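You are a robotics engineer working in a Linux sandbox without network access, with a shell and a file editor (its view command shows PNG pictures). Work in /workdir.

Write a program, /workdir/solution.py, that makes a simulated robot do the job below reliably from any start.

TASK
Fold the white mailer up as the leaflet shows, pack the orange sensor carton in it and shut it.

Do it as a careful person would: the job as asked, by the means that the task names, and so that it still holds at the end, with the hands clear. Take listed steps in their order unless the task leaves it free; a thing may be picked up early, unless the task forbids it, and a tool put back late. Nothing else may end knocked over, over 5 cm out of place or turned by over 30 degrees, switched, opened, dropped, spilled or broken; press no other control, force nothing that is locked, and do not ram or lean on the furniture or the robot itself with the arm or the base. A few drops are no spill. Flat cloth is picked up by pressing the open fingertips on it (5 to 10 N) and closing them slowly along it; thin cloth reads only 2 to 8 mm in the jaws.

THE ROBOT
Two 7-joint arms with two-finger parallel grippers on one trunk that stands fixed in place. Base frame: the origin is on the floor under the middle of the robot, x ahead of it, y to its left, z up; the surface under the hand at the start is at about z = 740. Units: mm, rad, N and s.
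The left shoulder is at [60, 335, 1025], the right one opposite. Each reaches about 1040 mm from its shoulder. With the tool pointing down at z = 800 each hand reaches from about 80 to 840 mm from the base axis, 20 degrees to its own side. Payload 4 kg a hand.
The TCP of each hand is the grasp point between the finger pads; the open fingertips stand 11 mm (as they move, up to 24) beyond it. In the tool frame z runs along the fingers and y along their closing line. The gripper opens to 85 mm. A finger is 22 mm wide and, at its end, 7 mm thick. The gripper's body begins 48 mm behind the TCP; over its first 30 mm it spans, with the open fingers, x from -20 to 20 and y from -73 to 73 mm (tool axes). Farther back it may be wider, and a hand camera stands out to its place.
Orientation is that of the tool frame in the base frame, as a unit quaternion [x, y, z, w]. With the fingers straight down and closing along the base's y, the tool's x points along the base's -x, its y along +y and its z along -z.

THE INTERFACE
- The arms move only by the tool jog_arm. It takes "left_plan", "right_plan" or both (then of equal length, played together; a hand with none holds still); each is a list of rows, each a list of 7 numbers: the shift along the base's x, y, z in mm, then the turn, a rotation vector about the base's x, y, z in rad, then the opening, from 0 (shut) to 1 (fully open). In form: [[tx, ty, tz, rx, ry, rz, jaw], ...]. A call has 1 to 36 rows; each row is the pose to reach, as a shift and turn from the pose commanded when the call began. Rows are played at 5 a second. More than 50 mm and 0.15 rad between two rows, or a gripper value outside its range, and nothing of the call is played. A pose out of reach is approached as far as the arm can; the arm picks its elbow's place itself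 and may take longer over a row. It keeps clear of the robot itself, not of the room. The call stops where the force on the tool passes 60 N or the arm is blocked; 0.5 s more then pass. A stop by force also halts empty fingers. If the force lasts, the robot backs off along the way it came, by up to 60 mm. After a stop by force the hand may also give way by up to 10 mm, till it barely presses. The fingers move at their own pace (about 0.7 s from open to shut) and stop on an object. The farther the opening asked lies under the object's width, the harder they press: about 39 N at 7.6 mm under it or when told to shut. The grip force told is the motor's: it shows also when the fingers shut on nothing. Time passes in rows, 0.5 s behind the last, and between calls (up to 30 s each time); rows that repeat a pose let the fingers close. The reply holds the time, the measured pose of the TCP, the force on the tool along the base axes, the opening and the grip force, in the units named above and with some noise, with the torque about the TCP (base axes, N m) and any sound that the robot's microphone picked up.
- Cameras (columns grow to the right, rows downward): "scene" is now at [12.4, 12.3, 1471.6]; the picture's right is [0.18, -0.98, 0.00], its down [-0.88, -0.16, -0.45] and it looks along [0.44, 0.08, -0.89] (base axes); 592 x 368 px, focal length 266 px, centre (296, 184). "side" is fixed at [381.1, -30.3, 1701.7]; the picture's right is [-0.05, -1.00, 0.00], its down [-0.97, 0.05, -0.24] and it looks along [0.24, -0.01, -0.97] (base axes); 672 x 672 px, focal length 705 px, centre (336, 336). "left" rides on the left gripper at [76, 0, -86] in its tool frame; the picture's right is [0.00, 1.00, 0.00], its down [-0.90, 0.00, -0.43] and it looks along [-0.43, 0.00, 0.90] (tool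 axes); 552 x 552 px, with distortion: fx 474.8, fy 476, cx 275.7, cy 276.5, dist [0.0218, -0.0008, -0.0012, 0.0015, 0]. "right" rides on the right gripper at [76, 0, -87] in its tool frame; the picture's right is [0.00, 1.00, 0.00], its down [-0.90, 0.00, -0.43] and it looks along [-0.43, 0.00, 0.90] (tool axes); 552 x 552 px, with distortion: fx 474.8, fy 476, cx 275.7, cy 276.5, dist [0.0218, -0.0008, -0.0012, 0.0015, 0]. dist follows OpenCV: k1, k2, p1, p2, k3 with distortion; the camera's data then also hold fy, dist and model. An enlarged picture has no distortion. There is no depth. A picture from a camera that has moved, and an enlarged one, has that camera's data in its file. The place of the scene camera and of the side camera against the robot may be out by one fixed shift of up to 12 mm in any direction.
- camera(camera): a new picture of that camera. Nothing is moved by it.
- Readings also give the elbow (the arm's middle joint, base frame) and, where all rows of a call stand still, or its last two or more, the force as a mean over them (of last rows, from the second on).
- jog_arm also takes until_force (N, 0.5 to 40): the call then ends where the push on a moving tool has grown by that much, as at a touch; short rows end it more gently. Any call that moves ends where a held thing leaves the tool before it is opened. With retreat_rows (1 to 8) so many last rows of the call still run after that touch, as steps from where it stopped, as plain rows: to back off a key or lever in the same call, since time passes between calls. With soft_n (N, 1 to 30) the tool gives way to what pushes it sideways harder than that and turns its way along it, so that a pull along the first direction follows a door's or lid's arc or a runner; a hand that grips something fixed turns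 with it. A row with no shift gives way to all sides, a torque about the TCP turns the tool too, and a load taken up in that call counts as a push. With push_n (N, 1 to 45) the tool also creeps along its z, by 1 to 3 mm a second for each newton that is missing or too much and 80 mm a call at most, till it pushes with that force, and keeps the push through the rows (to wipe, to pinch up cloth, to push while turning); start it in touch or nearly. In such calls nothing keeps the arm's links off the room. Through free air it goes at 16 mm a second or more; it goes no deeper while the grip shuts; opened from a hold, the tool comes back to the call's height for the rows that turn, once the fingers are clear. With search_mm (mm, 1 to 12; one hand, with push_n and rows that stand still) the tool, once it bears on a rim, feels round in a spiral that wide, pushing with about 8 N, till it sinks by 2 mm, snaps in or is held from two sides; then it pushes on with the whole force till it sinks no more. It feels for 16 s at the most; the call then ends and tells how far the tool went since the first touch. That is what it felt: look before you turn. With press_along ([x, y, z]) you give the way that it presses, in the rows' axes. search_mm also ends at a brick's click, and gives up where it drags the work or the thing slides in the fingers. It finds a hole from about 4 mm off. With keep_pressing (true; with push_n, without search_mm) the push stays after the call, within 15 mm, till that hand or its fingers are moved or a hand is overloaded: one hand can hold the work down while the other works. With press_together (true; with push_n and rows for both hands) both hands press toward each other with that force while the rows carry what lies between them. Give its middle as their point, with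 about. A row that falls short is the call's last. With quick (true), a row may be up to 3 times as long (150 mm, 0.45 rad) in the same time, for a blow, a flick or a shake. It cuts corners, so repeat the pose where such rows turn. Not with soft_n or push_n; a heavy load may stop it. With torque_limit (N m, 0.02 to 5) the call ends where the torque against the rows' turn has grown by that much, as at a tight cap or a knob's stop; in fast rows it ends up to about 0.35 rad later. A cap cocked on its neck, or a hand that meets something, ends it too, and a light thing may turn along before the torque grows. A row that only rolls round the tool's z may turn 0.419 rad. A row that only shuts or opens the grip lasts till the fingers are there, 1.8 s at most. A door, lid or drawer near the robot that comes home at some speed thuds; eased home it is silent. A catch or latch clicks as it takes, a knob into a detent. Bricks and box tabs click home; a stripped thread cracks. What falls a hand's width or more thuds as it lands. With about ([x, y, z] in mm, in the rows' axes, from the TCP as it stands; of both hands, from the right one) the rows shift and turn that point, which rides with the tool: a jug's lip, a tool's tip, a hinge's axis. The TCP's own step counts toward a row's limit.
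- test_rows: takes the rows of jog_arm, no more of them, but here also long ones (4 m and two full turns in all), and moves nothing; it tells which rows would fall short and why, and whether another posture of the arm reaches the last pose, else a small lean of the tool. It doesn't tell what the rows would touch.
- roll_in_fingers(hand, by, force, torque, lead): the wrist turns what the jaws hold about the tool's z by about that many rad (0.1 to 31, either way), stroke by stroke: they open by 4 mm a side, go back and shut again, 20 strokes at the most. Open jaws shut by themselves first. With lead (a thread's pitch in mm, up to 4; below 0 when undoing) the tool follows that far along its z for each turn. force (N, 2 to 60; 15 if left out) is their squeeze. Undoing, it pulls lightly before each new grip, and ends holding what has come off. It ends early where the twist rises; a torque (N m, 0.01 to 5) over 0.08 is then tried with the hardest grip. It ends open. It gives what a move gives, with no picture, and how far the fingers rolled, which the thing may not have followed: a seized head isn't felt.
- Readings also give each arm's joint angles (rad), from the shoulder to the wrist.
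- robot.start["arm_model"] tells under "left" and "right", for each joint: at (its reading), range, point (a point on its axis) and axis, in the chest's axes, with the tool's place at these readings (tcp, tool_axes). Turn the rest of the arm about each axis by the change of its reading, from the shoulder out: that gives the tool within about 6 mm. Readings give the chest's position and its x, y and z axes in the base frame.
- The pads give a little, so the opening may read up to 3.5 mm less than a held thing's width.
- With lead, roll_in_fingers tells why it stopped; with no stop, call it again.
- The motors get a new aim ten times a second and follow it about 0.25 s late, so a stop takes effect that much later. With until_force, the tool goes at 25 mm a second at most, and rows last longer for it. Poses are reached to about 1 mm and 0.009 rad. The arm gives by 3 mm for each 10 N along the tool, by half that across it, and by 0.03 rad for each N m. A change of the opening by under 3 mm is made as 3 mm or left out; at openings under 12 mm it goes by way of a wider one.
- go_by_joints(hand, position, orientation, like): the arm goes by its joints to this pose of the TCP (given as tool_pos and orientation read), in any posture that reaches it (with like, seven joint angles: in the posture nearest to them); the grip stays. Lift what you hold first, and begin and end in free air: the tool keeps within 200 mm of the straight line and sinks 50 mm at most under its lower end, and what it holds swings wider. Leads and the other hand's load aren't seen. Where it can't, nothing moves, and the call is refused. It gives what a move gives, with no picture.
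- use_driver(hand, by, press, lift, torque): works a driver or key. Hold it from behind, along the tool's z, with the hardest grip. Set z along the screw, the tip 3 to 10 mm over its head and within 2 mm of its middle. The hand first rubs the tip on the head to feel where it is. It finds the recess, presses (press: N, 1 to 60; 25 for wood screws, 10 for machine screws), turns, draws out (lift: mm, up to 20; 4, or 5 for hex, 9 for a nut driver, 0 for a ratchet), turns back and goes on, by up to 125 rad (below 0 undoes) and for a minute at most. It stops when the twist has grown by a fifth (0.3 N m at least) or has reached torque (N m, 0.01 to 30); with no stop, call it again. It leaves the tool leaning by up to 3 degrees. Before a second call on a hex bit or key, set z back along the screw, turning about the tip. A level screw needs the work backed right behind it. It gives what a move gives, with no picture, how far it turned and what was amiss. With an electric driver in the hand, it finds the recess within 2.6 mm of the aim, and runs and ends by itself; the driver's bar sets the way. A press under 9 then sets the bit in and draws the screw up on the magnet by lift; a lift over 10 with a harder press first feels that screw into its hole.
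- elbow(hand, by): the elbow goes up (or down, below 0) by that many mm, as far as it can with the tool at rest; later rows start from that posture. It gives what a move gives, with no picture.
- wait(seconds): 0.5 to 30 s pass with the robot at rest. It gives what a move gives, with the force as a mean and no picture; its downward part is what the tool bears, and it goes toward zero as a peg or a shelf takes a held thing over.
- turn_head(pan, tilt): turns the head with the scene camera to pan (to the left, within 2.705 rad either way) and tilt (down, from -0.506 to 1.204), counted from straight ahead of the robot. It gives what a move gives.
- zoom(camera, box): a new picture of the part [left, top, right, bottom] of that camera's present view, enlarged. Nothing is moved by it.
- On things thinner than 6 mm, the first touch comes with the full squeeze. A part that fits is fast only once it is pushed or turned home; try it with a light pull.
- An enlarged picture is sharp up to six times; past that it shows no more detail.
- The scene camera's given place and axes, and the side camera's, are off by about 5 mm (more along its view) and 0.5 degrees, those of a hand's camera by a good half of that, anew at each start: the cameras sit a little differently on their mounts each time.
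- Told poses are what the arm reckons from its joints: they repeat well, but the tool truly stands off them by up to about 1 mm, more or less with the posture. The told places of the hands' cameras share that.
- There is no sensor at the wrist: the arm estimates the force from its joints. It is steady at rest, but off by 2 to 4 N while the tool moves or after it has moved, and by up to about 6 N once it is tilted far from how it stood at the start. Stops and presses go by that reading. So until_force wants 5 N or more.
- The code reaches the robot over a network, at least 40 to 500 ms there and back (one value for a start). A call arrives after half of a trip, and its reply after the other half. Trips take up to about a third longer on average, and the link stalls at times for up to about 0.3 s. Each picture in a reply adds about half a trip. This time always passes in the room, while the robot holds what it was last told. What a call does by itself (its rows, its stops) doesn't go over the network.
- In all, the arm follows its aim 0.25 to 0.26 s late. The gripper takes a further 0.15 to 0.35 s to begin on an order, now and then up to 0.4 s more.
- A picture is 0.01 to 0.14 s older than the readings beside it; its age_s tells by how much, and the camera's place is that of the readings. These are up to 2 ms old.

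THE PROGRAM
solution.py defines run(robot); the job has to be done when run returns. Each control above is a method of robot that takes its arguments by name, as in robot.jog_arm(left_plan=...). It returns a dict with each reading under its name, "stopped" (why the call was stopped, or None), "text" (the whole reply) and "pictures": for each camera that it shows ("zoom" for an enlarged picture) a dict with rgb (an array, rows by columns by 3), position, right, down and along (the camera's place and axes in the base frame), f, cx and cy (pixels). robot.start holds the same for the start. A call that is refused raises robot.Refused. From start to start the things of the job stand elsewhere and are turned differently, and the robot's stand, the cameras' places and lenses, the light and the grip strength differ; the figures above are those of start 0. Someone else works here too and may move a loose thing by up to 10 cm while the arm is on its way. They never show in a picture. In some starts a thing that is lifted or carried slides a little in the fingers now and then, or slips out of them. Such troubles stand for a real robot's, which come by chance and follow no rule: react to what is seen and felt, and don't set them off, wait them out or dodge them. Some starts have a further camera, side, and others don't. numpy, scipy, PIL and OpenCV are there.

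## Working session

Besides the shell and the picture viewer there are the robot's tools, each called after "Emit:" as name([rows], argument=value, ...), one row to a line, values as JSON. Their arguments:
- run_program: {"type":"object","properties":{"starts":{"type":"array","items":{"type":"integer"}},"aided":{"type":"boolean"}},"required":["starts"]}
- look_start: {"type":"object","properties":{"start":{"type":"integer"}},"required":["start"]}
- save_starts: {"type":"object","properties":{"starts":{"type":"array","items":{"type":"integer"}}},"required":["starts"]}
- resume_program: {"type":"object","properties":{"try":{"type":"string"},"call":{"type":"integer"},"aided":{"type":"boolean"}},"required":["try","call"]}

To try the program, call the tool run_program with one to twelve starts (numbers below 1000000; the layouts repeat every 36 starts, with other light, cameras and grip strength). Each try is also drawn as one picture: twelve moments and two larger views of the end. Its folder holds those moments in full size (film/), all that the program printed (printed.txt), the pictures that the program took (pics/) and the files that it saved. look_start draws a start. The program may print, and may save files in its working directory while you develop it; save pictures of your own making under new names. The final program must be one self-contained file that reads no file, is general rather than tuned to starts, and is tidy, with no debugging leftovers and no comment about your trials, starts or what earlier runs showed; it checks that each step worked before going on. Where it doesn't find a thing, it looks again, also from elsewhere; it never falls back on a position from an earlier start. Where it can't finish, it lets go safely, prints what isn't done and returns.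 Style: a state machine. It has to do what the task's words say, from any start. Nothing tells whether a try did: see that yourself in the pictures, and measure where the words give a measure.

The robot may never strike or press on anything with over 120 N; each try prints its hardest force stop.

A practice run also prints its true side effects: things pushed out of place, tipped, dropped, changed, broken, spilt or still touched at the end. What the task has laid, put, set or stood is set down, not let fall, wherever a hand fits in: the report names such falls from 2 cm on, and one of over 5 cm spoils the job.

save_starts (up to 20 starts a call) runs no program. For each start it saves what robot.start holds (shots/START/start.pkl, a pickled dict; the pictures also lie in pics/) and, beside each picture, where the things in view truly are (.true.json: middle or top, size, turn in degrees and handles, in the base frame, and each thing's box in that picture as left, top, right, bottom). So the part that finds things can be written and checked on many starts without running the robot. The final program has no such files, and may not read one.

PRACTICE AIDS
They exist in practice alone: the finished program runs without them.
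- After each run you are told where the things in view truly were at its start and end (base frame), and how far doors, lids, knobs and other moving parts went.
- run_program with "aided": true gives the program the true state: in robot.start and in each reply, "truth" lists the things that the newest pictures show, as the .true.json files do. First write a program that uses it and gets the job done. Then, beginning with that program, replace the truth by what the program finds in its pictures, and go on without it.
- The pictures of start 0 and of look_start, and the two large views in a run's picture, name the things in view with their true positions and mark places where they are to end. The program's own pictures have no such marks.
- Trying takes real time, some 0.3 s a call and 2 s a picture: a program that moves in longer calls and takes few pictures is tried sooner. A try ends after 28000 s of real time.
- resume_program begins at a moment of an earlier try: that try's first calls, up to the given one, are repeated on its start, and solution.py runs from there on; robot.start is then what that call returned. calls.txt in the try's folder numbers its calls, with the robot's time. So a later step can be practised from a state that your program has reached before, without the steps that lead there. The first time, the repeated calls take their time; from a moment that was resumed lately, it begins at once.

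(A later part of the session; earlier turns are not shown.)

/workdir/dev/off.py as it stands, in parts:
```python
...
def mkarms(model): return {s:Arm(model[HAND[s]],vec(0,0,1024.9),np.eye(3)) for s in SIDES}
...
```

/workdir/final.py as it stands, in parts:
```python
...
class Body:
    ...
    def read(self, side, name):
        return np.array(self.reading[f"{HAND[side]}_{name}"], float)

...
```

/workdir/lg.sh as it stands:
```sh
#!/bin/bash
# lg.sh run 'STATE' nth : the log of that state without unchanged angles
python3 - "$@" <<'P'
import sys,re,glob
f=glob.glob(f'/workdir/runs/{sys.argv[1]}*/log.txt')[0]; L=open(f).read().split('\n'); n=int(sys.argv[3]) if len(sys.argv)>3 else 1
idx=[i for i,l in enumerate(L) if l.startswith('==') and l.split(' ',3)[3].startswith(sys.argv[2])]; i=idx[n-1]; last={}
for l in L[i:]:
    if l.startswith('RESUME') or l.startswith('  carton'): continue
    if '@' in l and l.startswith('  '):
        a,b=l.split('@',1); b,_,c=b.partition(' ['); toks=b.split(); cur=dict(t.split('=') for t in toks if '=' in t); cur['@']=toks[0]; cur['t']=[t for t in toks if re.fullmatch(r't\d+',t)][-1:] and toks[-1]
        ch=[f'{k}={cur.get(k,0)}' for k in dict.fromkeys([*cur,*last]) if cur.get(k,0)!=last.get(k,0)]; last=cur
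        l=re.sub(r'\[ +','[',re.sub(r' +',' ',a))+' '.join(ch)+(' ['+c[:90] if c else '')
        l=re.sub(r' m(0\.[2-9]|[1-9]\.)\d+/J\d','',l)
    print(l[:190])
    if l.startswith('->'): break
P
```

```bash
cd /workdir; cat dev/ops.py | head -230; ls runs | tail -12; cat dev/off.py
```

```text
DOWN=A(0,0,-1); EX,EY,EZ=np.eye(3)
def box(b):
    b.take(b.r.wait(seconds=0.5)); m=b.T['white mailer']; return Frame(m['centre'][0],m['centre'][1],rad(m['yaw']))
def lean(s,beta): return A(-s*np.cos(rad(beta)),0,-np.sin(rad(beta)))
HAND={-1:'left',1:'right'}
both=lambda f:{HAND[s]:f(s) for s in(-1,1)}
def pad(F,p,z,cam,w,toward=None,jaw=None):
    """pose with the tip edge of the pad that lies `toward` (None: the middle) at p"""
    R=frame(z,cam); off=0 if toward is None else np.sign(R[:,1]@toward)*w/2
    P,R,j=F.tool(p,z,cam,w,(0,off)); return P,R,(j if jaw is None else jaw)
def say(b,*a):
    F=lambda h:h[0].upper()+'(%.0f %.0f %.0f|%.1f)'%(*b.force(h),b.last[h+'_gripper_width'])
    print(f"{b.last['clock']:.0f}",*a,F('left'),F('right'),b.angles())
def snap(b,M,half=230): b.look('scene',M.p(0,30,40),half)
def carton(b):
    c=b.T['orange sensor carton']; return Frame(c['centre'][0],c['centre'][1],rad(c['yaw']))
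def move_carton(b,h,C,D,x=(1,0,0),z1=0,high=120):
    P=lambda F,z,w:(F.p(0,0,27+z),F.R@frame(DOWN,x),w/85.3)
    travel(b,**{h:P(C,high,75)})
    b.go(**{h:[P(C,20,75),P(C,0,75),P(C,0,37),P(C,0,37)]},step=20); print('grip',b.last[h+'_gripper_width'],b.last[h+'_grip_force'])
    b.go(**{h:[P(C,high,37),P(D,high,37),P(D,z1+10,37)]})
    b.go(**{h:[P(D,z1,37),P(D,z1,55),P(D,z1,55)]},step=4)
    b.go(**{h:[P(D,high,55)]})
W0=Frame(0,0,rad(-90))
def home_pose(s): return W0.tool((s*280+60,400,240),DOWN,(0,-1,0),30)
def home(b): travel(b,**both(home_pose))
def hold_pose(M,s,x,y,z,beta=50):
    """shut fingers leaning to the hand's own side"""
    return W0.tool(W0.inv(M.p(x,y,z+7*np.cos(rad(beta)))),lean(s,beta),(0,-1,0))

def bear(b,h,n):
    p,R=b.cmd[h]; b.go(**{h:[(p,R,None)]*3},push_n=n,keep_pressing=True,press_along=[0,0,-1]); say(b,'bear')
def press(b,h,pose,n):
    b.go(**{h:[pose(12),pose(2)]},step=25); bear(b,h,n)
def release(b,h,up=120):
    p,R=b.meas(h); b.cmd[h]=(p,R); b.go(**{h:[(p+EZ*20,R,None),(p+EZ*up,R,None)]}); b.cmd[h]=b.meas(h)
def raise_panel(b,h,M,edge,out,R,cam,w=0,n=16,top=90):
    H=edge-out*R
    P=lambda r,a,dz=0:pad(M,H+out*(r*np.cos(rad(a))+11)+EZ*(r*np.sin(rad(a))+dz),DOWN,cam,w)
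    b.go(**{h:[P(R+5,0,8)]}); b.go(**{h:[P(R+4,0,-.5)]},step=5); f0=b.force(h); d=7.
    for _ in range(3):
        b.go(**{h:[P(R-d,0,-.5)]},step=5); f=(b.force(h)-f0)@M.R@out
        if f>0.88*n: break
        d+=min(6,(n-f)*0.6)
    arc=[P(R-d*np.interp(a,(30,60,90),(1,.5,.35)),a,-.5) for a in np.arange(5,top+1,5)]
    b.go(**{h:arc},step=6)
    b.go(**{h:[P(R+15,top)]},step=8)
def over(M,edge,out,cam,w=0,z=120): return pad(M,edge+out*16+EZ*z,DOWN,cam,w)
def front_wall(b,M,s):
    h,g=HAND[s],HAND[-s]; x=28; edge=A(x,-106.7,0); cam=-EY
    hold=lambda z:hold_pose(M,-s,x,24,z)
    travel(b,**{h:over(M,edge,-EY,cam),g:hold(120)}); press(b,g,hold,32)
    raise_panel(b,h,M,edge,-EY,55.2,cam)
    S=lambda y,z:pad(M,A(x,y-11,z),DOWN,cam,0)
    T=lambda a,r=44:S(-51.5-r*np.cos(rad(a))-1.5*np.sin(rad(a)),1.5+r*np.sin(rad(a))-1.5*np.cos(rad(a)))
    b.go(**{h:[S(-105,70),S(-105,28)]}); b.go(**{h:[S(-75,36)]+[T(a) for a in(90,105,120,130,137)]},step=8); say(b,137)
    for a in(141,145): b.go(**{h:[T(a)]}); say(b,a)
    b.take(b.r.wait(seconds=9)); say(b,'held')
    b.go(**{h:[T(a) for a in(130,115,100,85)]+[S(-75,44),S(-75,120)]},step=12); say(b,'free')
    b.go(**{g:[hold(10),hold(120)]})
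def steer(b,h,M,N,cam):
    Q=lambda F,w=3,jaw=0,z=30:pad(F,A(-28*cam[0],-53,z),DOWN,cam,w,None,jaw)
    travel(b,**{h:Q(M,50,None,120)}); b.go(**{h:[Q(M,50,None,38),Q(M,20,None,33),Q(M),Q(M)]},step=15); say(b,'pinch')
    Fs=[Frame(*(M.o+(N.o-M.o)*t)[:2],M.yaw+(N.yaw-M.yaw)*t) for t in np.arange(1,13)/12]
    b.go(**{h:[Q(F) for F in Fs]},step=15,turn=0.08); say(b,'moved')
    b.go(**{h:[Q(N,40,None,36)]*3+[Q(N,40,None,120)]}); say(b,'free')
def flap_hold(M,s,x=170,y=0,w=80,beta=60):
    """open fingers on the flat side flap"""
    return lambda z:M.tool((s*x,y,z+7*np.cos(rad(beta))),lean(s,beta),(0,0,1),w)
def tuck_up(b,M,s):
    h,g=HAND[s],HAND[-s]; edge=A(0,255,0)
    hold=lambda z:hold_pose(M,-s,0,140,z)
    travel(b,**{h:over(M,edge,EY,-EY),g:hold(120)}); press(b,g,hold,32)
    raise_panel(b,h,M,edge,EY,48.9,-EY)
    b.go(**{h:[over(M,edge,EY,-EY)],g:[hold(10),hold(120)]}); say(b,'free')
def back_wall(b,M,s):
    h,g=HAND[s],HAND[-s]; x=0; cam=A(s,0,0)
    def Q(a,r,w=3,jaw=0,d=18,dy=0):
        lam=rad(np.clip(a-100,0,20)); u=A(0,-np.sin(lam),np.cos(lam))
        return pad(M,A(x,51.5+r*np.cos(rad(a))+dy,1.5+r*np.sin(rad(a)))+d*u,-u,cam,w,None,jaw)
    hold=flap_hold(M,-s)
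    travel(b,**{h:Q(0,154.6,70,None,100,18),g:hold(100)}); press(b,g,hold,30)
    b.go(**{h:[Q(0,154.6,70,None,40,18),Q(0,154.6,70,None,18,18),Q(0,154.6,20,None,18,-8),Q(0,154.6,10,None,18,-2),Q(0,154.6),Q(0,154.6)]},step=10); say(b,'pinch')
    for A_ in((0,5,10),(15,20,25),(30,40,50),(60,70,80),(90,100),(110,120),(130,),(140,),(145,),(150,),(155,)):
        b.go(**{h:[Q(a,154.6+np.interp(a,(30,60),(2,1))) for a in A_]},step=12); say(b,A_[-1])
    snap(b,M)
    b.take(b.r.wait(seconds=9)); say(b,'held')
    b.go(**{h:[Q(a,155) for a in(140,125,110,95,85)]}); say(b,85)
    b.go(**{h:[Q(85,155,50,None)]*3+[Q(85,155,50,None,70)]}); say(b,'free')
    b.go(**{g:[hold(10),hold(120)]})
def ear(b,M,s,w,beta=19,z=25):
    """w: -1 front, +1 back"""
    h=HAND[s]; t=lean(s,beta)
    F=lambda x,y,o=32,jaw=None,dz=0:pad(M,A(s*x,w*y,z+dz),t,EZ,o,-w*EY,jaw)
    travel(b,**{h:F(175,98,dz=30)})
    b.go(**{h:[F(150,98),F(114,98),F(114,80)]},step=20)
    b.go(**{h:[F(*p) for p in((114,50),(110,36),(100,29),(85,26))]},step=8); say(b,'85')
    b.go(**{h:[F(*p) for p in((74,27,27),(62,33,21))]},step=6); say(b,'62')
    b.go(**{h:[F(57,42,11),F(57,48,4),F(57,48,4)]},step=6); say(b,'pinch')
    b.go(**{h:[F(57,40,13),F(60,33,20),F(72,27,27),F(90,26),F(150,26)]},step=8); say(b,'out')
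def ears(b,M,s):
    g=HAND[-s]; hold=flap_hold(M,-s)
    travel(b,**{g:hold(100)}); press(b,g,hold,25)
    ear(b,M,s,-1); ear(b,M,s,1)
    b.go(**{g:[hold(10),hold(120)],HAND[s]:[(b.cmd[HAND[s]][0]+A(0,-s*30,120),b.cmd[HAND[s]][1],None)]})
def base_hold(M,s,x=22,y=-8,beta=82):
    return lambda z:M.tool((s*x,y,z+1),lean(s,beta)+EY*0.11,-EY)
def wall_pose(M,s,z,w=3,jaw=0,x=55,beta=77): return pad(M,A(s*x,-51.5,z),lean(s,beta),s*EX,w,None,jaw)
def wall_hold(b,M,s,x=55,z=32,beta=77):
    g=HAND[s]; Q=lambda *a:wall_pose(M,s,*a,x=x,beta=beta)
    travel(b,**{g:Q(130,30,None)})
    b.go(**{g:[Q(70,30,None),Q(z,30,None),Q(z,12,None),Q(z),Q(z)]},step=20); bear(b,g,22)
def wall_free(b,M,s):
    Q=lambda *a:wall_pose(M,s,*a)
    g=HAND[s]; p,R=b.meas(g); b.cmd[g]=(p,R); b.go(**{g:[(p+EZ*7,R,0)]+[(p+EZ*7,R,0.35)]*3+[(p+EZ*110,R,None)]})
def side_lift(b,M,s):
    h,g=HAND[s],HAND[-s]; out=s*EX; edge=A(s*203.8,-3,0); hold=base_hold(M,-s)
    travel(b,**{h:over(M,edge,out,out,32),g:hold(120)}); press(b,g,hold,28)
    raise_panel(b,h,M,edge,out,57,out,32,n=12)
    b.go(**{h:[over(M,edge,out,out,32)]}); say(b,'free')
def side_raise(b,M,s):
    h=HAND[s]; y=-15
    Q=lambda a,w=3,jaw=0,d=20,dx=0,r=59:pad(M,A(s*(88.3+r*np.cos(rad(a))+dx),y,1.5+r*np.sin(rad(a))+d),DOWN,-EY,w,None,jaw)
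    travel(b,**{h:Q(0,78,None,110,28)})
    b.go(**{h:[Q(0,78,None,45,28),Q(0,78,None,9,28),Q(0,50,None,12,12),Q(0,24,None,20,-7),Q(0,10,None,20,-2),Q(0),Q(0)]},step=10); say(b,'pinch')
    for A_ in((10,20),(30,40,50),(60,70,80),(90,)):
        b.go(**{h:[Q(a,r=60) for a in A_]},step=8)
    b.take(b.r.wait(seconds=3))
    b.go(**{h:[Q(70),Q(50)]+[Q(50,44,None,20,8)]*3+[Q(50,44,None,75,8)]}); say(b,'free')
def ridge_pose(M,s,x,z): return pad(M,A(s*x,-10,z),A(0,0.21,-1),s*EX,0)
def side_ridge(b,M,s):
    h=HAND[s]; C=lambda x,z:ridge_pose(M,s,x,z)
    travel(b,**{h:C(185,130)})
    b.go(**{h:[C(185,84),C(125,84),C(100,68),C(88,67)]}); say(b,'swept')
    for p in((85,63),(81,58),(78,53),(78,48)):
        b.go(**{h:[C(*p)]},step=8); say(b,p)
    b.take(b.r.wait(seconds=6))
    b.go(**{h:[C(82,58),C(95,70),C(140,90),C(170,130)]},step=12); say(b,'free')
def side_roll(b,M,s):
    h=HAND[s]; y=-12
    F=lambda x,z,o=44,jaw=None:pad(M,A(s*x,y,z),DOWN,-EY,o,-s*EX,jaw)
    travel(b,**{h:F(185,125)}); b.go(**{h:[F(185,60)]})
    b.go(**{h:[F(*p) for p in((150,62),(125,72),(100,78),(80,76),(64,68),(56,56),(54,42),(56,26))]},step=8); say(b)
    for p in((61,22,30),(71,21,20),(77,22,14),(80,24,10,0),(86,24,10,0),(86,22,14),(86,12,14)):
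        r=b.go(**{h:[F(*p),F(*p)]},step=8); say(b,p)
    b.go(**{h:[F(83,15,14)]+[F(70,22,30)]*2+[F(70,90,30)]}); say(b,'free')
    C=lambda x,z:ridge_pose(M,s,x,z)
    travel(b,**{h:C(82,95)}); b.go(**{h:[C(82,64)]}); b.go(**{h:[C(82,48)]},step=4); say(b,'seat')
    b.go(**{h:[C(82,130)]}); say(b,'free')
def side_up(b,M,s):
    side_lift(b,M,s); side_raise(b,M,s)
    release(b,HAND[-s],140)
def side_in(b,M,s):
    wall_hold(b,M,-s); M=box(b); side_ridge(b,M,s); side_roll(b,M,s); wall_free(b,M,-s)

def overfold(b,M,s,w,top=162):
    h=HAND[s]; x=s*28; tilt=rad(15); t=A(0,-w*np.sin(tilt),-np.cos(tilt)); cam=w*EY
    def S(y,z):
        P,R,j=pad(M,A(x,w*y,z),t,cam,0); return P+R[:,0]*11,R,j
    T=lambda a,r=44:S(51.5+r*np.cos(rad(a))+1.5*np.sin(rad(a)),1.5+r*np.sin(rad(a))-1.5*np.cos(rad(a)))
    if w>0: travel(b,**{h:S(150,250)}); b.go(**{h:[S(150,40)]})
    else: travel(b,**{h:S(110,250)}); b.go(**{h:[S(110,28)]})
    b.go(**{h:[S(75,38)]+[T(a) for a in(90,105,120,135)]},step=10); say(b,135)
    for a in(145,152,157,top): b.go(**{h:[T(a)]},step=8); say(b,a)
    b.take(b.r.wait(seconds=10)); say(b,'held')
    b.go(**{h:[T(a) for a in(150,135,120,105,90)]+([S(140,45),S(140,250)] if w>0 else [S(75,44),S(85,120)])},step=15); say(b,'free')

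def pack_pose(M,y,z,w): return (M.p(-10,y,z+tip_len(42)+15),M.R@frame(DOWN,-EX),w/85.3)
def pack(b,M):
    h='left'; C=carton(b)
    if np.cos(C.yaw-M.yaw)<0: C=Frame(*C.o[:2],C.yaw+np.pi)
    G=lambda z,w:(C.p(0,0,z+tip_len(42)+15),C.R@frame(DOWN,-EX),w/85.3)
    travel(b,**{h:G(90,70)}); b.go(**{h:[G(25,70),G(0,70),G(0,37),G(0,37)]},step=20); say(b,'grip')
    b.go(**{h:[G(70,37)]})
    P=lambda *a:pack_pose(M,*a)
    V=lambda y:(M.p(-210,y,110),P(0,0,37)[1],37/85.3)
    b.go(**{h:[V(max(-50,M.inv(C.o)[1]-60)),V(-50),P(-50,72,37)]},step=40); say(b,'above')
    b.go(**{h:[P(-1,68,37),P(-1,10,37)]},step=12); say(b,'low')
    b.go(**{h:[P(-1,3,37)]},step=4); say(b,'down')
    b.go(**{h:[P(-1,3,50)]*2+[P(-1,60,50),P(-50,70,50),P(-50,120,50)]},step=15); say(b,'out',b.T['orange sensor carton']['centre'])
def wing_pose(M,s,x,y,o=32,jaw=None): return pad(M,A(s*x,y,117),lean(s,19),EZ,o,-EY,jaw)
def lid_hold(b,M,s):
    h=HAND[s]; F=lambda *a:wing_pose(M,s,*a)
    travel(b,**{h:F(160,30,50)}); b.go(**{h:[F(52,30,50),F(52,44,15),F(52,50,3,0),F(52,50,3,0)]},step=15); say(b,'lid hold')
def lid_free(b,M,s):
    h=HAND[s]; F=lambda *a:wing_pose(M,s,*a)
    b.go(**{h:[F(52,32,40)]*3+[F(150,32,40)]},step=20)
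def wing(b,M,s):
    h=HAND[s]; F=lambda *a:wing_pose(M,s,*a)
    travel(b,**{h:F(160,75)})
    b.go(**{h:[F(106,75)]},step=20)
    b.go(**{h:[F(*p) for p in((106,50),(102,36),(92,29),(77,26))]},step=8); say(b,'77')
    b.go(**{h:[F(*p) for p in((66,27,27),(54,33,21))]},step=6); say(b,'54')
    b.go(**{h:[F(49,42,11),F(49,48,4),F(49,48,4)]},step=6); say(b,'pinch')
def wing_free(b,M,s):
    F=lambda *a:wing_pose(M,s,*a)
    b.go(**{HAND[s]:[F(49,40,15),F(52,33,23),F(64,27,30),F(82,26,34),F(150,26,34)]},step=12); say(b,'wing free')
def on_tuck(lam,tau,r,off=1.5):
    a,t=rad(lam),rad(lam+tau)
    return A(0,51.5-99.6*np.sin(a)-r*np.sin(t)+off*np.cos(t),56.5+99.6*np.cos(a)+r*np.cos(t)+off*np.sin(t))
def tuck(b,M,s):
    h=HAND[s]; T=lambda tau:pad(M,on_tuck(0,tau,36,5)+A(0,3.5*np.cos(rad(min(tau,90))),-3.5),DOWN,s*EX,0)
    travel(b,**{h:pad(M,A(0,90,235),DOWN,s*EX,0)}); b.go(**{h:[pad(M,A(0,90,188),DOWN,s*EX,0),T(0)]})
    for A_ in((15,30),(45,60),(75,90),(100,108)): b.go(**{h:[T(a) for a in A_]},step=8); say(b,A_[-1])
    b.go(**{h:[T(90),T(70),pad(M,A(0,25,225),DOWN,s*EX,0)]},step=15); say(b,'free')
def ridge_hold(M,s,w=66): return lambda z:pad(M,A(s*95,-5,56.5+z),lean(s,68),s*EX,w)
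def shut_pose(M,s,lam,tau,w=62): return pad(M,on_tuck(lam,tau,28,5)+A(0,3.5,-3.5),DOWN,s*EX,w,-EY)
def shut(b,M,s):
    h,g=HAND[s],HAND[-s]; hold=ridge_hold(M,-s); S=lambda *a:shut_pose(M,s,*a)
    travel(b,**{g:hold(70),h:S(-5,20)}); press(b,g,hold,25)
    for p in((3,55),(6,70),(12,85),(25,98),(40,112),(50,122),(58,126),(65,124)):
        b.go(**{h:[S(*p)]},step=8); say(b,p)
        
    V=lambda y,z,w:pad(M,A(0,y,z),DOWN,s*EX,w,-EY)
    for p in((-40,68,62),(-46,65,65),(-54,61,70),(-56,56,70),(-56,53,70)):
        b.go(**{h:[V(*p)]},step=4); say(b,p)
    b.take(b.r.wait(seconds=6)); b.go(**{h:[V(-56,64,70)]},step=4); say(b,'off'); b.go(**{h:[V(-56,220,70)]}); say(b,'free'); release(b,g)
048_start0
049_start0
050_start14
050_start20
050_start24
050_start25
050_start33
050_start4
051_start0
051_start14
051_start25
051_start33
import pickle,glob,os,time
for f in sorted(glob.glob('/workdir/src/[a-h]_*.py')): exec(compile(open(f).read(),f,'exec'))
np.set_printoptions(precision=2,suppress=True,linewidth=170)
def mkarms(model): return {s:Arm(model[HAND[s]],vec(0,0,1024.9),np.eye(3)) for s in SIDES}
def shot_balls(arms,sh,only=None):
    return np.concatenate([arms[s].balls(np.array(sh['q'][HAND[s]]),Pose(*sh['pose'][HAND[s]],sh['w'][HAND[s]])) for s in SIDES])
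def draw(view,mailer,k=1):
    im=view.camera.picture['rgb'].copy(); im[view.clear==0]=im[view.clear==0]*vec(1,.6,.6)
    im=cv2.resize(im,None,fx=k,fy=k,interpolation=cv2.INTER_CUBIC)
    n,flat,px,nm=view.rims(mailer)
    if len(n):
        o,d=view.drops(px,nm,2)
        for p,oo,dd in zip(px,o,d): cv2.circle(im,np.int32((p*k-.5)*16),int(16*max(1,k*.6)),(0,255,0) if dd>.12 and abs(oo)<1.3 else (255,0,0),-1,cv2.LINE_AA,4)
    return im
def tile(ims,cols,name='v'):
    H=max(i.shape[0] for i in ims); W=max(i.shape[1] for i in ims); o=[]
    for i in ims: a=np.zeros((H,W,3),np.uint8); a[:i.shape[0],:i.shape[1]]=i if i.ndim==3 else i[...,None]; o.append(a)
    while len(o)%cols: o.append(o[0]*0)
    cv2.imwrite(f'/workdir/pics/{name}.png',np.vstack([np.hstack(o[i:i+cols]) for i in range(0,len(o),cols)])[...,::-1])
import json
def truth(s):
    T=json.load(open(glob.glob(f'/workdir/shots/{s}/pics/*scene.true.json')[0])); T=T if isinstance(T,list) else T['things']; return {t['name']:t for t in T}
def start_view(s,crop=False):
    st=pickle.load(open(f'/workdir/shots/{s}/start.pkl','rb')); arms=mkarms(st['arm_model'])
    balls=np.concatenate([arms[k].balls(np.array(st[HAND[k]+'_joint angles']),Pose(np.array(st[HAND[k]+'_tool_pos']),Rotation.from_quat(st[HAND[k]+'_orientation']).as_matrix(),85)) for k in SIDES])
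    p=dict(st['pictures']['scene'])
    if crop:
        px=Camera(p).project(np.array([[150,0,740],[1050,0,740],[520,560,740],[520,-560,740.]])); l,t=np.maximum(px.min(0),0).astype(int); r,b=px.max(0).astype(int)
        p['rgb']=cv2.resize(p['rgb'][t:b,l:r],None,fx=1.7,fy=1.7,interpolation=cv2.INTER_CUBIC); p['f']*=1.7; p['cx']=(p['cx']-l)*1.7; p['cy']=(p['cy']-t)*1.7
    return st,View(Camera(p),balls)
def mapim(view,t,things=(),k=1):
    g=table_grid(t.LOW,t.HIGH,t.CELL); im=np.stack([view.on_table(view.rgb[...,i].copy(),g) for i in range(3)],-1).clip(0,255).astype(np.uint8)
    im[np.abs(t.inside)<5]=(0,255,0); im[t.from_things==0]=(255,0,255); im[t.from_tall==0]=(160,0,0)
    for polys,col in things:
        for f in polys: cv2.polylines(im,[np.int32(((f[:,:2]-t.LOW)/t.CELL)[:,::-1]*16)],True,col,1,cv2.LINE_AA,4)
    return np.ascontiguousarray(im[250:25:-1,310:40:-1])
```

```bash
cd /workdir; ./lg.sh 051_start14 "FOLD_EARS 1" 1; echo; ./lg.sh 051_start33 "SWING" 1; echo; ./lg.sh 051_start0 "LOCK_SIDE" 1
```

```text
== 146 329 FOLD_EARS 1
 147 335 L(0 1 0|74.4) R(1 1 2|29.9) l[-170 0 73] fr=91 ba=94 li=10 tu=-3 Lfe=-23 Lbe=-27 Rfe=-23 Rbe=-27 @=432,-42,-91.0 t=t0
 149 337 L(2 1 8|74.9) R(1 2 1|29.9) l[-170 1 8] 
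 150 338 L(-0 1 24|77.5) R(1 1 1|29.9) l[-170 1 8] 
 152 343 L(-0 1 25|77.5) R(2 -1 0|12.0) r[149 -102 55] 
 153 345 L(-0 1 25|77.5) R(1 -0 1|32.0) r[114 -95 26] Rfe=-18
 154 348 L(0 1 24|77.5) R(1 -1 0|31.7) r[86 -42 25] fr=93 Rfe=100 Ro=-2 @=434,-42,-91.0 t=t1
 155 350 L(0 1 24|77.5) R(2 0 1|20.8) r[62 -43 25] fr=85 Rfe=145 t=t0 Ro=0
 156 352 L(0 1 24|77.5) R(6 2 4|7.3) r[57 -49 26] fr=88 Rfe=172 @=433,-42,-91.0
 157 356 L(0 1 24|77.5) R(2 1 -0|32.5) r[150 -41 25] fr=84 Rfe=91
 158 358 L(0 1 24|77.5) R(2 1 1|12.5) r[150 102 55] 
 159 360 L(0 1 24|77.5) R(1 1 -0|32.5) r[114 96 25] Rbe=-15
 160 363 L(-1 2 24|78.0) R(2 -4 1|32.8) r[86 41 25] ba=93 Rbe=96 Ro=-2 @=432,-42,-91.0 t=t1
 161 365 L(-2 11 24|78.8) R(4 -21 6|25.5) r[75 49 26] Lo=2 @=439,-33,-89.0
 162 367 L(1 2 4|75.7) R(2 -0 2|0.0) r[70 56 27] ba=92 Rfe=90 Rbe=69 @=439,-20,-89.0 t=t0 Lo=0 Ro=0 ['stopped in row 4 (left hand): the force on the tool passed its limit at 60 N (the readin
SETBACK stopped in row 4 (left hand): the force on the tool passed its limit at 60 N (the readings are from after the stop)
== 162 367 WITHDRAW
 163 369 L(1 2 4|75.7) R(2 0 0|3.9) r[144 56 59] ba=93 Rbe=53 @=438,-20,-89.0
 164 370 L(1 -1 -1|73.6) R(2 0 1|3.9) l[-215 2 82] 
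 165 375 L(-1 1 0|29.6) R(1 1 0|29.9) l[-442 -20 276] r[359 -6 276] tu=-4
== 165 375 INSPECT
->  FOLD_EARS 1 @438,-20,-89.0 fr=84 ba=93 li=10 tu=-4 Lfe=-23 Lbe=-27 Rfe=90 Rbe=53 

== 81 176 SWING
 82 181 L(-0 -0 1|29.9) R(1 -2 0|74.5) r[170 1 74] fr=49 tu=41 @=367,-21,-61.0 t=t0
 84 183 L(-1 -0 1|29.9) R(0 -1 7|75.2) r[170 0 8] 
 85 184 L(-1 -0 1|29.9) R(-2 -0 27|79.9) r[170 0 7] 
 87 188 L(0 1 0|69.8) R(-3 1 29|80.6) l[0 224 86] 
 88 192 L(0 -1 3|3.2) R(-3 -0 29|80.6) l[1 205 21] tu=89 @=366,-22,-60.0
 89 199 L(0 -4 4|3.2) R(-3 -0 29|81.4) l[3 -72 124] m-0.01/J7 ba=134 li=7 tu=-30 Ro=-3 Ri=2 t=t1 ["left hand out of reach, approached as far as the arm can: row 32 (row 32: the arm would m
SETBACK a pose was out of reach
== 89 199 WITHDRAW
 90 200 L(-1 1 3|3.2) R(3 -1 0|74.5) r[193 0 40] li=6 @=365,-18,-61.0 t=t0 Ro=0 Ri=0 ['stopped in row 3 (right hand): the held thing left the tool; the commanded pose is now th
 91 201 L(-0 0 3|2.9) R(2 -0 1|74.5) r[216 0 78] 
 92 205 L(-0 -0 -0|29.9) R(1 2 0|29.5) l[-343 251 276] r[357 -138 276] tu=2 @=289,62,-67.0 li=0
== 92 205 INSPECT
->  SWING @289,62,-67.0 fr=49 ba=134 tu=2 

== 228 495 LOCK_SIDE 1
 229 501 L(0 2 0|29.9) R(-1 1 0|29.9) l[-55 -52 110] fr=85 ba=87 li=8 tu=-3 Lfe=93 Lbe=91 Lo=48 Li=25 Rfe=90 Rbe=90 Ro=48 Ri=25 @=433,-39,-91.0 t=t0
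 231 505 L(-0 1 4|2.9) R(-1 0 0|29.9) l[-56 -51 32] fr=90 ba=86 @=433,-38,-91.0
 232 506 L(-3 5 24|2.9) R(-2 0 0|29.9) l[-56 -51 32] fr=91
 234 511 L(-2 4 22|2.9) R(-1 -0 1|0.0) r[185 -10 129] fr=90
 235 512 L(-3 4 23|2.9) R(-0 -5 3|0.0) r[90 -10 69] Rfe=92 Rbe=93 Ro=91 Rr=13 Ri=50
 236 514 L(-2 5 24|2.9) R(-2 -3 6|0.0) r[86 -10 65] Rr=22 Ri=64
 237 514 L(-2 4 23|2.9) R(-2 -5 10|0.0) r[82 -10 62] Rfe=93 Rr=52 Ri=42
 238 516 L(-2 4 20|2.9) R(-2 -6 12|0.0) r[80 -10 58] Rfe=94 Rbe=94 Rr=87 Ri=28 @=434,-38,-91.0
 239 517 L(-2 5 24|2.9) R(-4 -7 21|0.0) r[79 -10 57] Rfe=98 Rbe=97 Rr=94 Ri=27
 240 523 L(-0 5 21|2.9) R(-3 -6 20|0.0) Rfe=99 Rr=95 Ri=26
 241 527 L(-1 5 23|2.9) R(-1 2 -0|0.0) r[170 -10 130] Ro=52 Rr=55
 242 532 L(-1 5 23|2.9) R(-0 0 1|43.5) r[193 -11 128] Rfe=90 @=434,-39,-91.0
 243 536 L(-1 4 22|2.9) R(-0 1 1|43.5) r[207 -12 125] 
 244 537 L(-0 4 22|2.9) R(-0 0 1|43.5) r[207 -13 60] 
 245 543 L(0 4 2|2.9) R(-4 -3 8|44.1) r[78 -11 56] Rbe=92 Ro=71 Rr=82 Ri=30 @=435,-38,-91.0 ['stopped in row 26 (right hand): the force on the tool passed its limit at 62 N (the readi
SETBACK stopped in row 26 (right hand): the force on the tool passed its limit at 62 N (the readings are from after the stop)
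== 245 543 WITHDRAW
 246 545 L(-0 1 2|2.9) R(-1 1 0|43.5) r[75 -11 141] Rr=55 Ri=27 @=435,-39,-91.0
 247 548 L(-1 2 2|28.1) R(-1 1 0|43.5) l[-72 -50 116] fr=86
 248 553 L(0 2 -0|30.7) R(1 2 2|30.4) l[-407 -23 263] r[337 -7 265] Rbe=90 Ro=52
 249 555 L(1 2 0|30.7) R(-0 1 0|30.4) l[-437 -21 276] r[361 -6 277] 
== 249 555 INSPECT
->  LOCK_SIDE 1 @435,-39,-91.0 fr=86 ba=86 li=8 tu=-3 Lfe=93 Lbe=91 Lo=48 Li=25 Rfe=90 Rbe=90 Ro=52 Rr=55 Ri=27 
```

```bash
cd /workdir; grep -n -i -A26 "swept" runs/049_start0/printed.txt | cut -c1-170 | head -34; ./lg.sh 051_start0 "STEER" 1;  ./lg.sh 051_start25 "STEER" 1; grep -h "^->" data/log_051_0.txt | cut -c1-110 | head -16
```

```text
== 51 87 STEER 0
 52 95 L(1 1 1|69.9) R(0 -0 1|29.9) l[28 -74 86] fr=44 @=540,-116,-163.0 t=t0
 54 97 L(1 1 1|69.9) R(0 -0 1|29.9) l[29 -73 16] 
 55 98 L(0 0 2|26.1) R(0 -0 1|29.9) l[28 -80 16] 
 56 99 L(1 1 -0|17.1) R(0 -0 1|29.9) l[28 -73 25] @=543,-125,-163.0
 57 100 L(1 4 4|10.7) R(0 -0 1|29.9) l[28 -65 33] fr=59 @=544,-126,-163.0
 58 102 L(0 -0 6|6.4) R(0 -0 1|29.9) l[28 -49 38] fr=75 @=545,-130,-163.0
 59 106 L(2 2 11|3.5) R(0 -0 1|29.9) l[140 -91 39] fr=87 @=434,-43,-91.0
 60 108 L(-1 2 1|70.5) R(-0 -0 1|29.9) l[28 -74 85] fr=46 @=433,-43,-90.0
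== 60 108 WITHDRAW
 61 113 L(0 2 0|30.4) R(-1 -0 1|29.9) l[-439 -10 275] r[360 -10 277] 
== 61 113 INSPECT
->  STEER 0 @433,-43,-90.0 fr=46 
== 53 109 STEER 0
 54 116 L(1 2 -1|29.9) R(-0 0 0|72.7) r[28 -74 85] fr=39 @=637,-158,-60.0 t=t0
 56 119 L(0 2 -0|29.9) R(-0 -0 0|72.7) r[28 -75 13] 
 57 120 L(0 2 -0|29.9) R(1 0 1|29.9) r[28 -81 13] fr=38 @=636,-158,-60.0
 58 122 L(0 2 -0|29.9) R(0 -1 -1|20.2) r[28 -76 22] fr=40 @=644,-154,-60.0
 59 124 L(0 2 -0|29.9) R(0 -0 -0|12.2) r[28 -69 29] @=654,-149,-60.0
 60 125 L(0 1 -0|29.9) R(-3 -2 7|7.9) r[28 -52 38] fr=55 @=662,-144,-60.0
SETBACK the fingers don't have the flap
== 60 125 WITHDRAW
 61 128 L(0 1 -0|29.9) R(-0 -0 0|32.8) r[28 -52 122] fr=39 @=664,-142,-60.0
 62 133 L(-0 1 0|29.9) R(1 -2 -0|29.5) l[-592 91 276] r[101 -309 276] 
== 62 133 INSPECT
->  STEER 0 @664,-142,-60.0 fr=39 
->  SURVEY @540,-113,-163.0  
->  PARK @540,-113,-163.0  
->  LIFT front @540,-116,-163.0 fr=44 
->  STEER 0 @433,-43,-90.0 fr=46 
->  LIFT tuck @430,-40,-90.0 fr=46 tu=34 
->  SWING @428,-40,-90.0 fr=46 ba=78 li=9 tu=-3 
->  CREASE 1 @428,-40,-90.0 fr=46 ba=93 li=9 tu=-3 Lbe=-24 Rbe=-24 
->  CREASE -1 @432,-40,-91.0 fr=90 ba=92 li=9 tu=-3 Lfe=-20 Lbe=-24 Rfe=-20 Rbe=-24 
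->  FOLD_EARS 1 @433,-40,-91.0 fr=84 ba=87 li=8 tu=-3 Lfe=-20 Lbe=-24 Rfe=90 Rbe=90 
->  FOLD_EARS -1 @432,-40,-91.0 fr=85 ba=87 li=8 tu=-3 Lfe=93 Lbe=91 Rfe=90 Rbe=90 
->  RAISE_SIDE 1 @434,-42,-91.0 fr=85 ba=87 li=8 tu=-3 Lfe=93 Lbe=91 Rfe=90 Rbe=90 Ro=48 Ri=25 
->  RAISE_SIDE -1 @433,-39,-91.0 fr=85 ba=87 li=8 tu=-3 Lfe=93 Lbe=91 Lo=90 Li=25 Rfe=90 Rbe=90 Ro=48 Ri=25 
->  LOCK_SIDE 1 @435,-39,-91.0 fr=86 ba=86 li=8 tu=-3 Lfe=93 Lbe=91 Lo=48 Li=25 Rfe=90 Rbe=90 Ro=52 Rr=55 Ri=2
->  LOCK_SIDE 1 @438,-39,-91.0 fr=86 ba=87 li=8 tu=-3 Lfe=93 Lbe=91 Lo=47 Li=25 Rfe=90 Rbe=90 Ro=52 Rr=55 Ri=2
->  LOCK_SIDE 1 @441,-40,-91.0 fr=86 ba=87 li=8 tu=-3 Lfe=93 Lbe=91 Lo=47 Li=25 Rfe=90 Rbe=90 Ro=52 Rr=55 Ri=2
->  LOCK_SIDE 1 @444,-42,-91.0 fr=86 ba=87 li=8 tu=-4 Lfe=93 Lbe=91 Lo=47 Li=25 Rfe=90 Rbe=90 Ro=52 Rr=55 Ri=2
```

```bash
cd /workdir; grep -h "^-> *LIFT" data/log_051_*.txt | cut -c1-80; for r in 0 14; do ./lg.sh 051_start$r "LIFT tuck" 1 | grep -v "WITHDRAW\|INSPECT"; done; ./lg.sh 051_start25 "LIFT front" 1; grep -n "click" runs/049_start0/printed.txt | cut -c1-200 | head; grep -c . runs/049_start0/printed.txt
```

```text
->  LIFT front @540,-116,-163.0 fr=44 
->  LIFT tuck @430,-40,-90.0 fr=46 tu=34 
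->  LIFT tuck @672,-78,141.0 tu=42 
->  LIFT front @431,-41,-90.0 fr=41 tu=50 
->  LIFT front @637,-158,-60.0 fr=39 
->  LIFT tuck @411,-3,-90.0 fr=48 tu=20 
->  LIFT tuck @408,-6,-90.0 fr=48 tu=44 
->  LIFT front @359,-182,-129.0 fr=42 
->  LIFT tuck @367,-21,-61.0 fr=49 tu=41 
== 63 113 LIFT tuck
 64 120 L(-0 2 1|0.0) R(-0 1 1|29.9) l[-2 141 75] fr=46 @=433,-43,-90.0 t=t0
 66 122 L(-0 1 1|0.0) R(-1 1 0|29.9) l[0 139 6] 
 67 123 L(-6 8 25|0.0) R(-1 1 0|29.9) l[1 141 5] @=434,-44,-90.0
 69 128 L(-7 8 30|0.0) R(-1 -0 1|0.0) r[0 271 69] 
 70 129 L(-8 9 31|0.0) R(0 0 1|0.0) r[1 271 9] 
 71 130 L(-8 9 31|0.0) R(0 -0 2|0.0) r[1 270 0] 
 72 131 L(-8 8 31|0.0) R(11 3 -0|0.0) r[0 266 4] tu=4
 73 132 L(-8 8 31|0.0) R(14 3 -1|0.0) r[1 266 4] @=434,-44,-91.0
 74 133 L(-9 8 31|0.0) R(17 3 -0|0.0) r[2 265 5] @=433,-44,-91.0
 75 137 L(-8 7 30|0.0) R(0 0 1|0.0) r[1 218 45] tu=35
 76 139 L(-8 7 31|0.0) R(-1 -0 -0|0.0) r[0 218 63] 
 77 142 L(-2 3 1|0.0) R(-1 0 0|0.0) l[-44 108 52] tu=34 @=430,-40,-90.0
 78 147 L(1 1 1|29.9) R(0 0 1|29.9) l[-444 -14 277] r[356 -14 277] 
->  LIFT tuck @430,-40,-90.0 fr=46 tu=34 
== 33 61 LIFT tuck
 34 69 L(1 -0 -1|0.0) R(1 -0 0|29.6) l[62 93 99] @=671,-85,142.0 t=t0
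 35 71 L(1 1 -2|0.0) R(1 0 -1|29.6) l[0 139 75] 
 37 73 L(0 -1 -0|0.0) R(1 0 -1|29.6) l[0 141 6] 
 38 74 L(-6 6 21|0.0) R(1 0 -1|29.6) l[-2 140 5] @=672,-86,142.0
 40 79 L(-8 10 31|0.0) R(-1 0 1|0.0) r[0 270 69] 
 41 80 L(-8 9 31|0.0) R(0 1 0|0.0) r[1 271 8] 
 42 82 L(-8 9 31|0.0) R(1 1 1|0.0) r[0 271 0] 
 43 84 L(-8 9 31|0.0) R(-7 -7 4|0.0) r[1 265 0] 
 44 85 L(-7 9 31|0.0) R(-8 -9 5|0.0) r[0 265 0] 
 45 86 L(-7 8 30|0.0) R(-9 -10 6|0.0) r[0 265 0] @=673,-86,142.0
 46 90 L(-6 8 31|0.0) R(-1 -2 1|0.0) r[0 220 43] tu=86 @=675,-85,142.0
 47 91 L(-6 8 31|0.0) R(-1 1 0|0.0) r[0 217 63] tu=42
 48 93 L(1 0 -2|0.0) R(0 1 -1|0.0) l[35 99 47] @=672,-78,141.0
 49 98 L(1 1 -1|29.9) R(2 -0 1|29.9) l[454 -199 255] r[5 386 257] 
 50 100 L(1 2 -1|29.9) R(0 0 1|29.9) l[498 -228 276] r[5 403 277] 
->  LIFT tuck @672,-78,141.0 tu=42 
== 33 62 LIFT front
 34 71 L(1 1 1|0.0) R(2 -1 -0|30.2) l[-77 39 108] @=635,-168,-59.0 t=t0
 35 73 L(1 2 -0|0.0) R(2 -0 -0|30.2) l[27 24 76] 
 37 75 L(-2 2 3|0.0) R(2 -1 -0|30.2) l[28 23 6] 
 38 77 L(-6 6 19|0.0) R(2 -1 -0|30.2) l[29 24 4] @=636,-168,-60.0
 40 83 L(-9 8 30|0.0) R(1 -0 -1|0.0) r[43 -164 115] @=636,-169,-60.0
 41 86 L(-9 8 30|0.0) R(1 -1 1|0.0) r[27 -123 70] @=637,-169,-60.0
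 42 87 L(-9 8 30|0.0) R(0 -1 -0|0.0) r[28 -123 8] 
 43 89 L(-8 7 30|0.0) R(-1 -1 2|0.0) r[28 -121 0] 
 44 90 L(-6 6 30|0.0) R(-9 -6 5|0.0) r[29 -116 0] @=638,-169,-60.0
 45 91 L(-3 5 29|0.0) R(-9 -8 5|0.0) r[30 -113 0] @=641,-168,-60.0
 46 92 L(-3 8 32|0.0) R(-13 -10 5|0.0) r[30 -111 0] @=643,-168,-59.0
 47 97 L(-0 6 30|0.0) R(-4 -5 10|0.0) r[30 -63 55] fr=81 @=645,-167,-59.0
 48 98 L(-0 6 31|0.0) R(0 -1 -0|0.0) r[29 -62 70] fr=39
== 48 98 WITHDRAW
 49 100 L(-0 2 1|0.0) R(0 -1 0|0.0) l[-19 48 42] @=637,-158,-60.0
 50 107 L(-1 2 0|29.9) R(1 -0 -1|29.9) l[-471 88 224] r[79 -250 231] 
 51 109 L(1 1 -1|29.9) R(-0 0 -0|29.9) l[-600 96 275] r[92 -303 277] 
== 51 109 INSPECT
->  LIFT front @637,-158,-60.0 fr=39 
19
```

```bash
cd /workdir; python3 - <<'P'
import re
for s in (0,14,25,33):
    st='';out={}
    for l in open(f'data/log_051_{s}.txt'):
        if l.startswith('=='): st=l.split(' ',3)[3].strip()
        for h,m,j in re.findall(r' ([lr])\[[^\]]*\] m(-?[\d.]+)/J(\d)',l):
            if float(m)<0.3: k=(st,h,j); out[k]=min(out.get(k,9),float(m))
    print(s,'; '.join(f'{k[0]} {k[1]} J{k[2]} {v}' for k,v in out.items()))
P
cat > t1.py <<'P'
exec(open('dev/off.py').read())
st=pickle.load(open('shots/0/start.pkl','rb')); arms=mkarms(st['arm_model']); print(arms[-1].limits.T, arms[1].limits.T)
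def load(f):
    o=[];f=open(f,'rb')
    while True:
        try:o.append(pickle.load(f))
        except EOFError: return o
for s in (0,25):
  for r in load(f'data/looks_051_{s}.pkl'):
    if r['state']=='INSPECT' and r['kind']=='mailer': print(s,r['call'],r['q'][-1],r['q'][1])
P
python3 t1.py | awk 'NR<8 || NR%3==0'; ./lg.sh 051_start25 "FOLD_EARS 1" 1 | tail -16
```

```text
0 CREASE 1 r J6 0.24; FOLD_EARS -1 l J6 0.26; FOLD_EARS -1 l J4 0.22; FOLD_EARS -1 l J7 0.03; WITHDRAW l J7 0.1; RAISE_SIDE -1 l J7 0.25; LOCK_SIDE 1 r J7 0.25
14 SWING l J7 0.29; CREASE 1 r J6 0.23; FOLD_EARS -1 l J4 0.2; FOLD_EARS -1 l J7 0.0; WITHDRAW l J7 0.02; RAISE_SIDE -1 l J7 0.27; LOCK_SIDE 1 r J7 0.14; WITHDRAW r J7 0.06; LOCK_SIDE -1 l J7 0.11
25 CREASE 1 r J6 0.25; CREASE -1 r J4 0.28; FOLD_EARS 1 r J6 0.26; FOLD_EARS 1 r J4 0.2; FOLD_EARS 1 r J7 0.01; WITHDRAW r J7 0.16; FOLD_EARS -1 l J4 0.15; FOLD_EARS -1 l J7 0.23; RAISE_SIDE 1 r J7 0.1; LOCK_SIDE 1 r J7 0.11; LOCK_SIDE -1 l J7 0.26
33 PARK l J7 0.27; LIFT front r J4 0.22; WITHDRAW r J4 0.26; SWING l J7 -0.01; FOLD_EARS 1 r J6 0.26; FOLD_EARS 1 r J4 0.27; FOLD_EARS 1 r J7 0.07; WITHDRAW r J7 0.21; FOLD_EARS -1 l J4 0.26; RAISE_SIDE 1 r J7 0.18; LOCK_SIDE -1 l J7 0.15; WITHDRAW l J7 0.07
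[[-3.05 -2.2  -3.05  0.03 -3.05 -2.04 -3.05]
 [ 3.05  2.2   3.05  2.53  3.05  2.04  3.05]] [[-3.05 -2.2  -3.05  0.03 -3.05 -2.04 -3.05]
 [ 3.05  2.2   3.05  2.53  3.05  2.04  3.05]]
0 20 [-0.23  0.16 -0.04  1.7   0.01  1.28  0.19] [-0.89  0.25 -0.87  1.69  0.19  1.29 -0.01]
0 32 [-0.27  0.16 -0.07  1.7   0.01  1.28  0.18] [-0.89  0.25 -0.86  1.68  0.2   1.3  -0.01]
0 50 [-0.22  0.15 -0.02  1.71  0.    1.27  0.19] [-0.88  0.24 -0.85  1.69  0.18  1.28 -0.  ]
0 62 [-0.1   0.15  0.11  1.71 -0.02  1.28  0.21] [-0.87  0.25 -0.85  1.68  0.19  1.3  -0.01]
0 95 [ 0.37  0.17  0.68  1.73 -0.11  1.28  0.33] [-0.83  0.23 -0.79  1.69  0.17  1.29  0.01]
0 154 [ 0.26  0.16  0.53  1.72 -0.09  1.28  0.29] [-0.77  0.22 -0.7   1.69  0.14  1.29  0.03]
0 227 [ 0.65  0.23  1.06  1.73 -0.2   1.31  0.44] [-1.01  0.32 -1.07  1.68  0.28  1.32 -0.11]
0 296 [ 0.62  0.22  1.01  1.73 -0.19  1.3   0.43] [-1.    0.31 -1.05  1.68  0.27  1.32 -0.1 ]
25 20 [-0.15  0.15  0.06  1.71 -0.01  1.28  0.21] [-0.73  0.21 -0.65  1.69  0.13  1.28  0.04]
25 63 [-0.32  0.17 -0.14  1.7   0.02  1.29  0.17] [-0.8   0.23 -0.74  1.69  0.16  1.29  0.02]
25 110 [-0.28  0.16 -0.1   1.7   0.02  1.28  0.18] [ 0.58  0.2   0.95  1.73 -0.17  1.3   0.41]
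25 162 [-0.39  0.17 -0.23  1.7   0.04  1.28  0.15] [ 0.34  0.16  0.63  1.73 -0.1   1.28  0.31]
25 232 [-0.25  0.16 -0.06  1.71  0.    1.28  0.19] [ 0.26  0.16  0.53  1.73 -0.08  1.28  0.29]
25 311 [-0.52  0.18 -0.38  1.7   0.07  1.28  0.12] [ 0.59  0.2   0.95  1.73 -0.17  1.3   0.41]
25 380 [-0.91  0.26 -0.9   1.69  0.21  1.3  -0.04] [ 0.55  0.19  0.9   1.73 -0.15  1.29  0.39]
25 435 [-1.04  0.33 -1.12  1.68  0.3   1.32 -0.13] [ 0.56  0.2   0.91  1.73 -0.16  1.3   0.39]
 175 428 L(-3 -0 26|77.0) R(-1 -2 -1|32.4) r[150 -42 25] fr=86 Rfe=94
 176 434 L(-3 -0 26|77.0) R(-2 -2 -1|12.2) r[149 24 106] 
 177 439 L(-3 -0 25|77.0) R(-0 -2 1|12.2) r[151 91 105] 
 178 441 L(-3 0 26|77.0) R(-0 -2 -1|12.2) r[150 102 55] 
 179 444 L(-3 -0 26|77.0) R(0 -1 -2|32.4) r[115 96 25] m0.19/J7 Rbe=-14
 180 447 L(-3 0 25|77.0) R(-0 -4 -2|32.4) r[87 41 25] m0.01/J7 ba=93 Rbe=96 Ro=-2 @=409,-4,-90.0 t=t1
 181 449 L(-5 12 24|77.8) R(2 -24 3|22.0) r[76 49 24] m0.02/J7 @=417,5,-88.0
 182 451 L(-5 12 22|78.5) R(3 -24 3|3.6) r[71 56 24] m0.02/J7 @=421,9,-86.0
 183 455 L(-6 10 25|78.8) R(-0 -2 -2|31.7) r[150 41 25] m0.06/J7 ba=92 Rbe=54 @=422,10,-86.0 t=t0 Ro=0
== 183 455 WITHDRAW
 184 457 L(-6 10 25|78.8) R(-0 -2 -1|31.7) r[225 42 58] m0.16/J7 @=422,10,-85.0
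 185 459 L(-0 2 -0|73.4) R(-0 -2 -1|31.7) l[-199 0 55] li=8 @=423,9,-86.0 ['stopped in row 4 (left hand): the held thing left the tool; the commanded pose is now the
 186 460 L(-1 2 1|73.4) R(-0 -2 -1|31.7) l[-213 0 80] 
 187 466 L(-0 1 0|30.2) R(1 -0 0|31.7) l[-404 10 276] r[396 10 276] tu=-3
== 187 466 INSPECT
->  FOLD_EARS 1 @423,9,-86.0 fr=86 ba=92 li=8 tu=-3 Lfe=-24 Lbe=-23 Rfe=94 Rbe=54 
```

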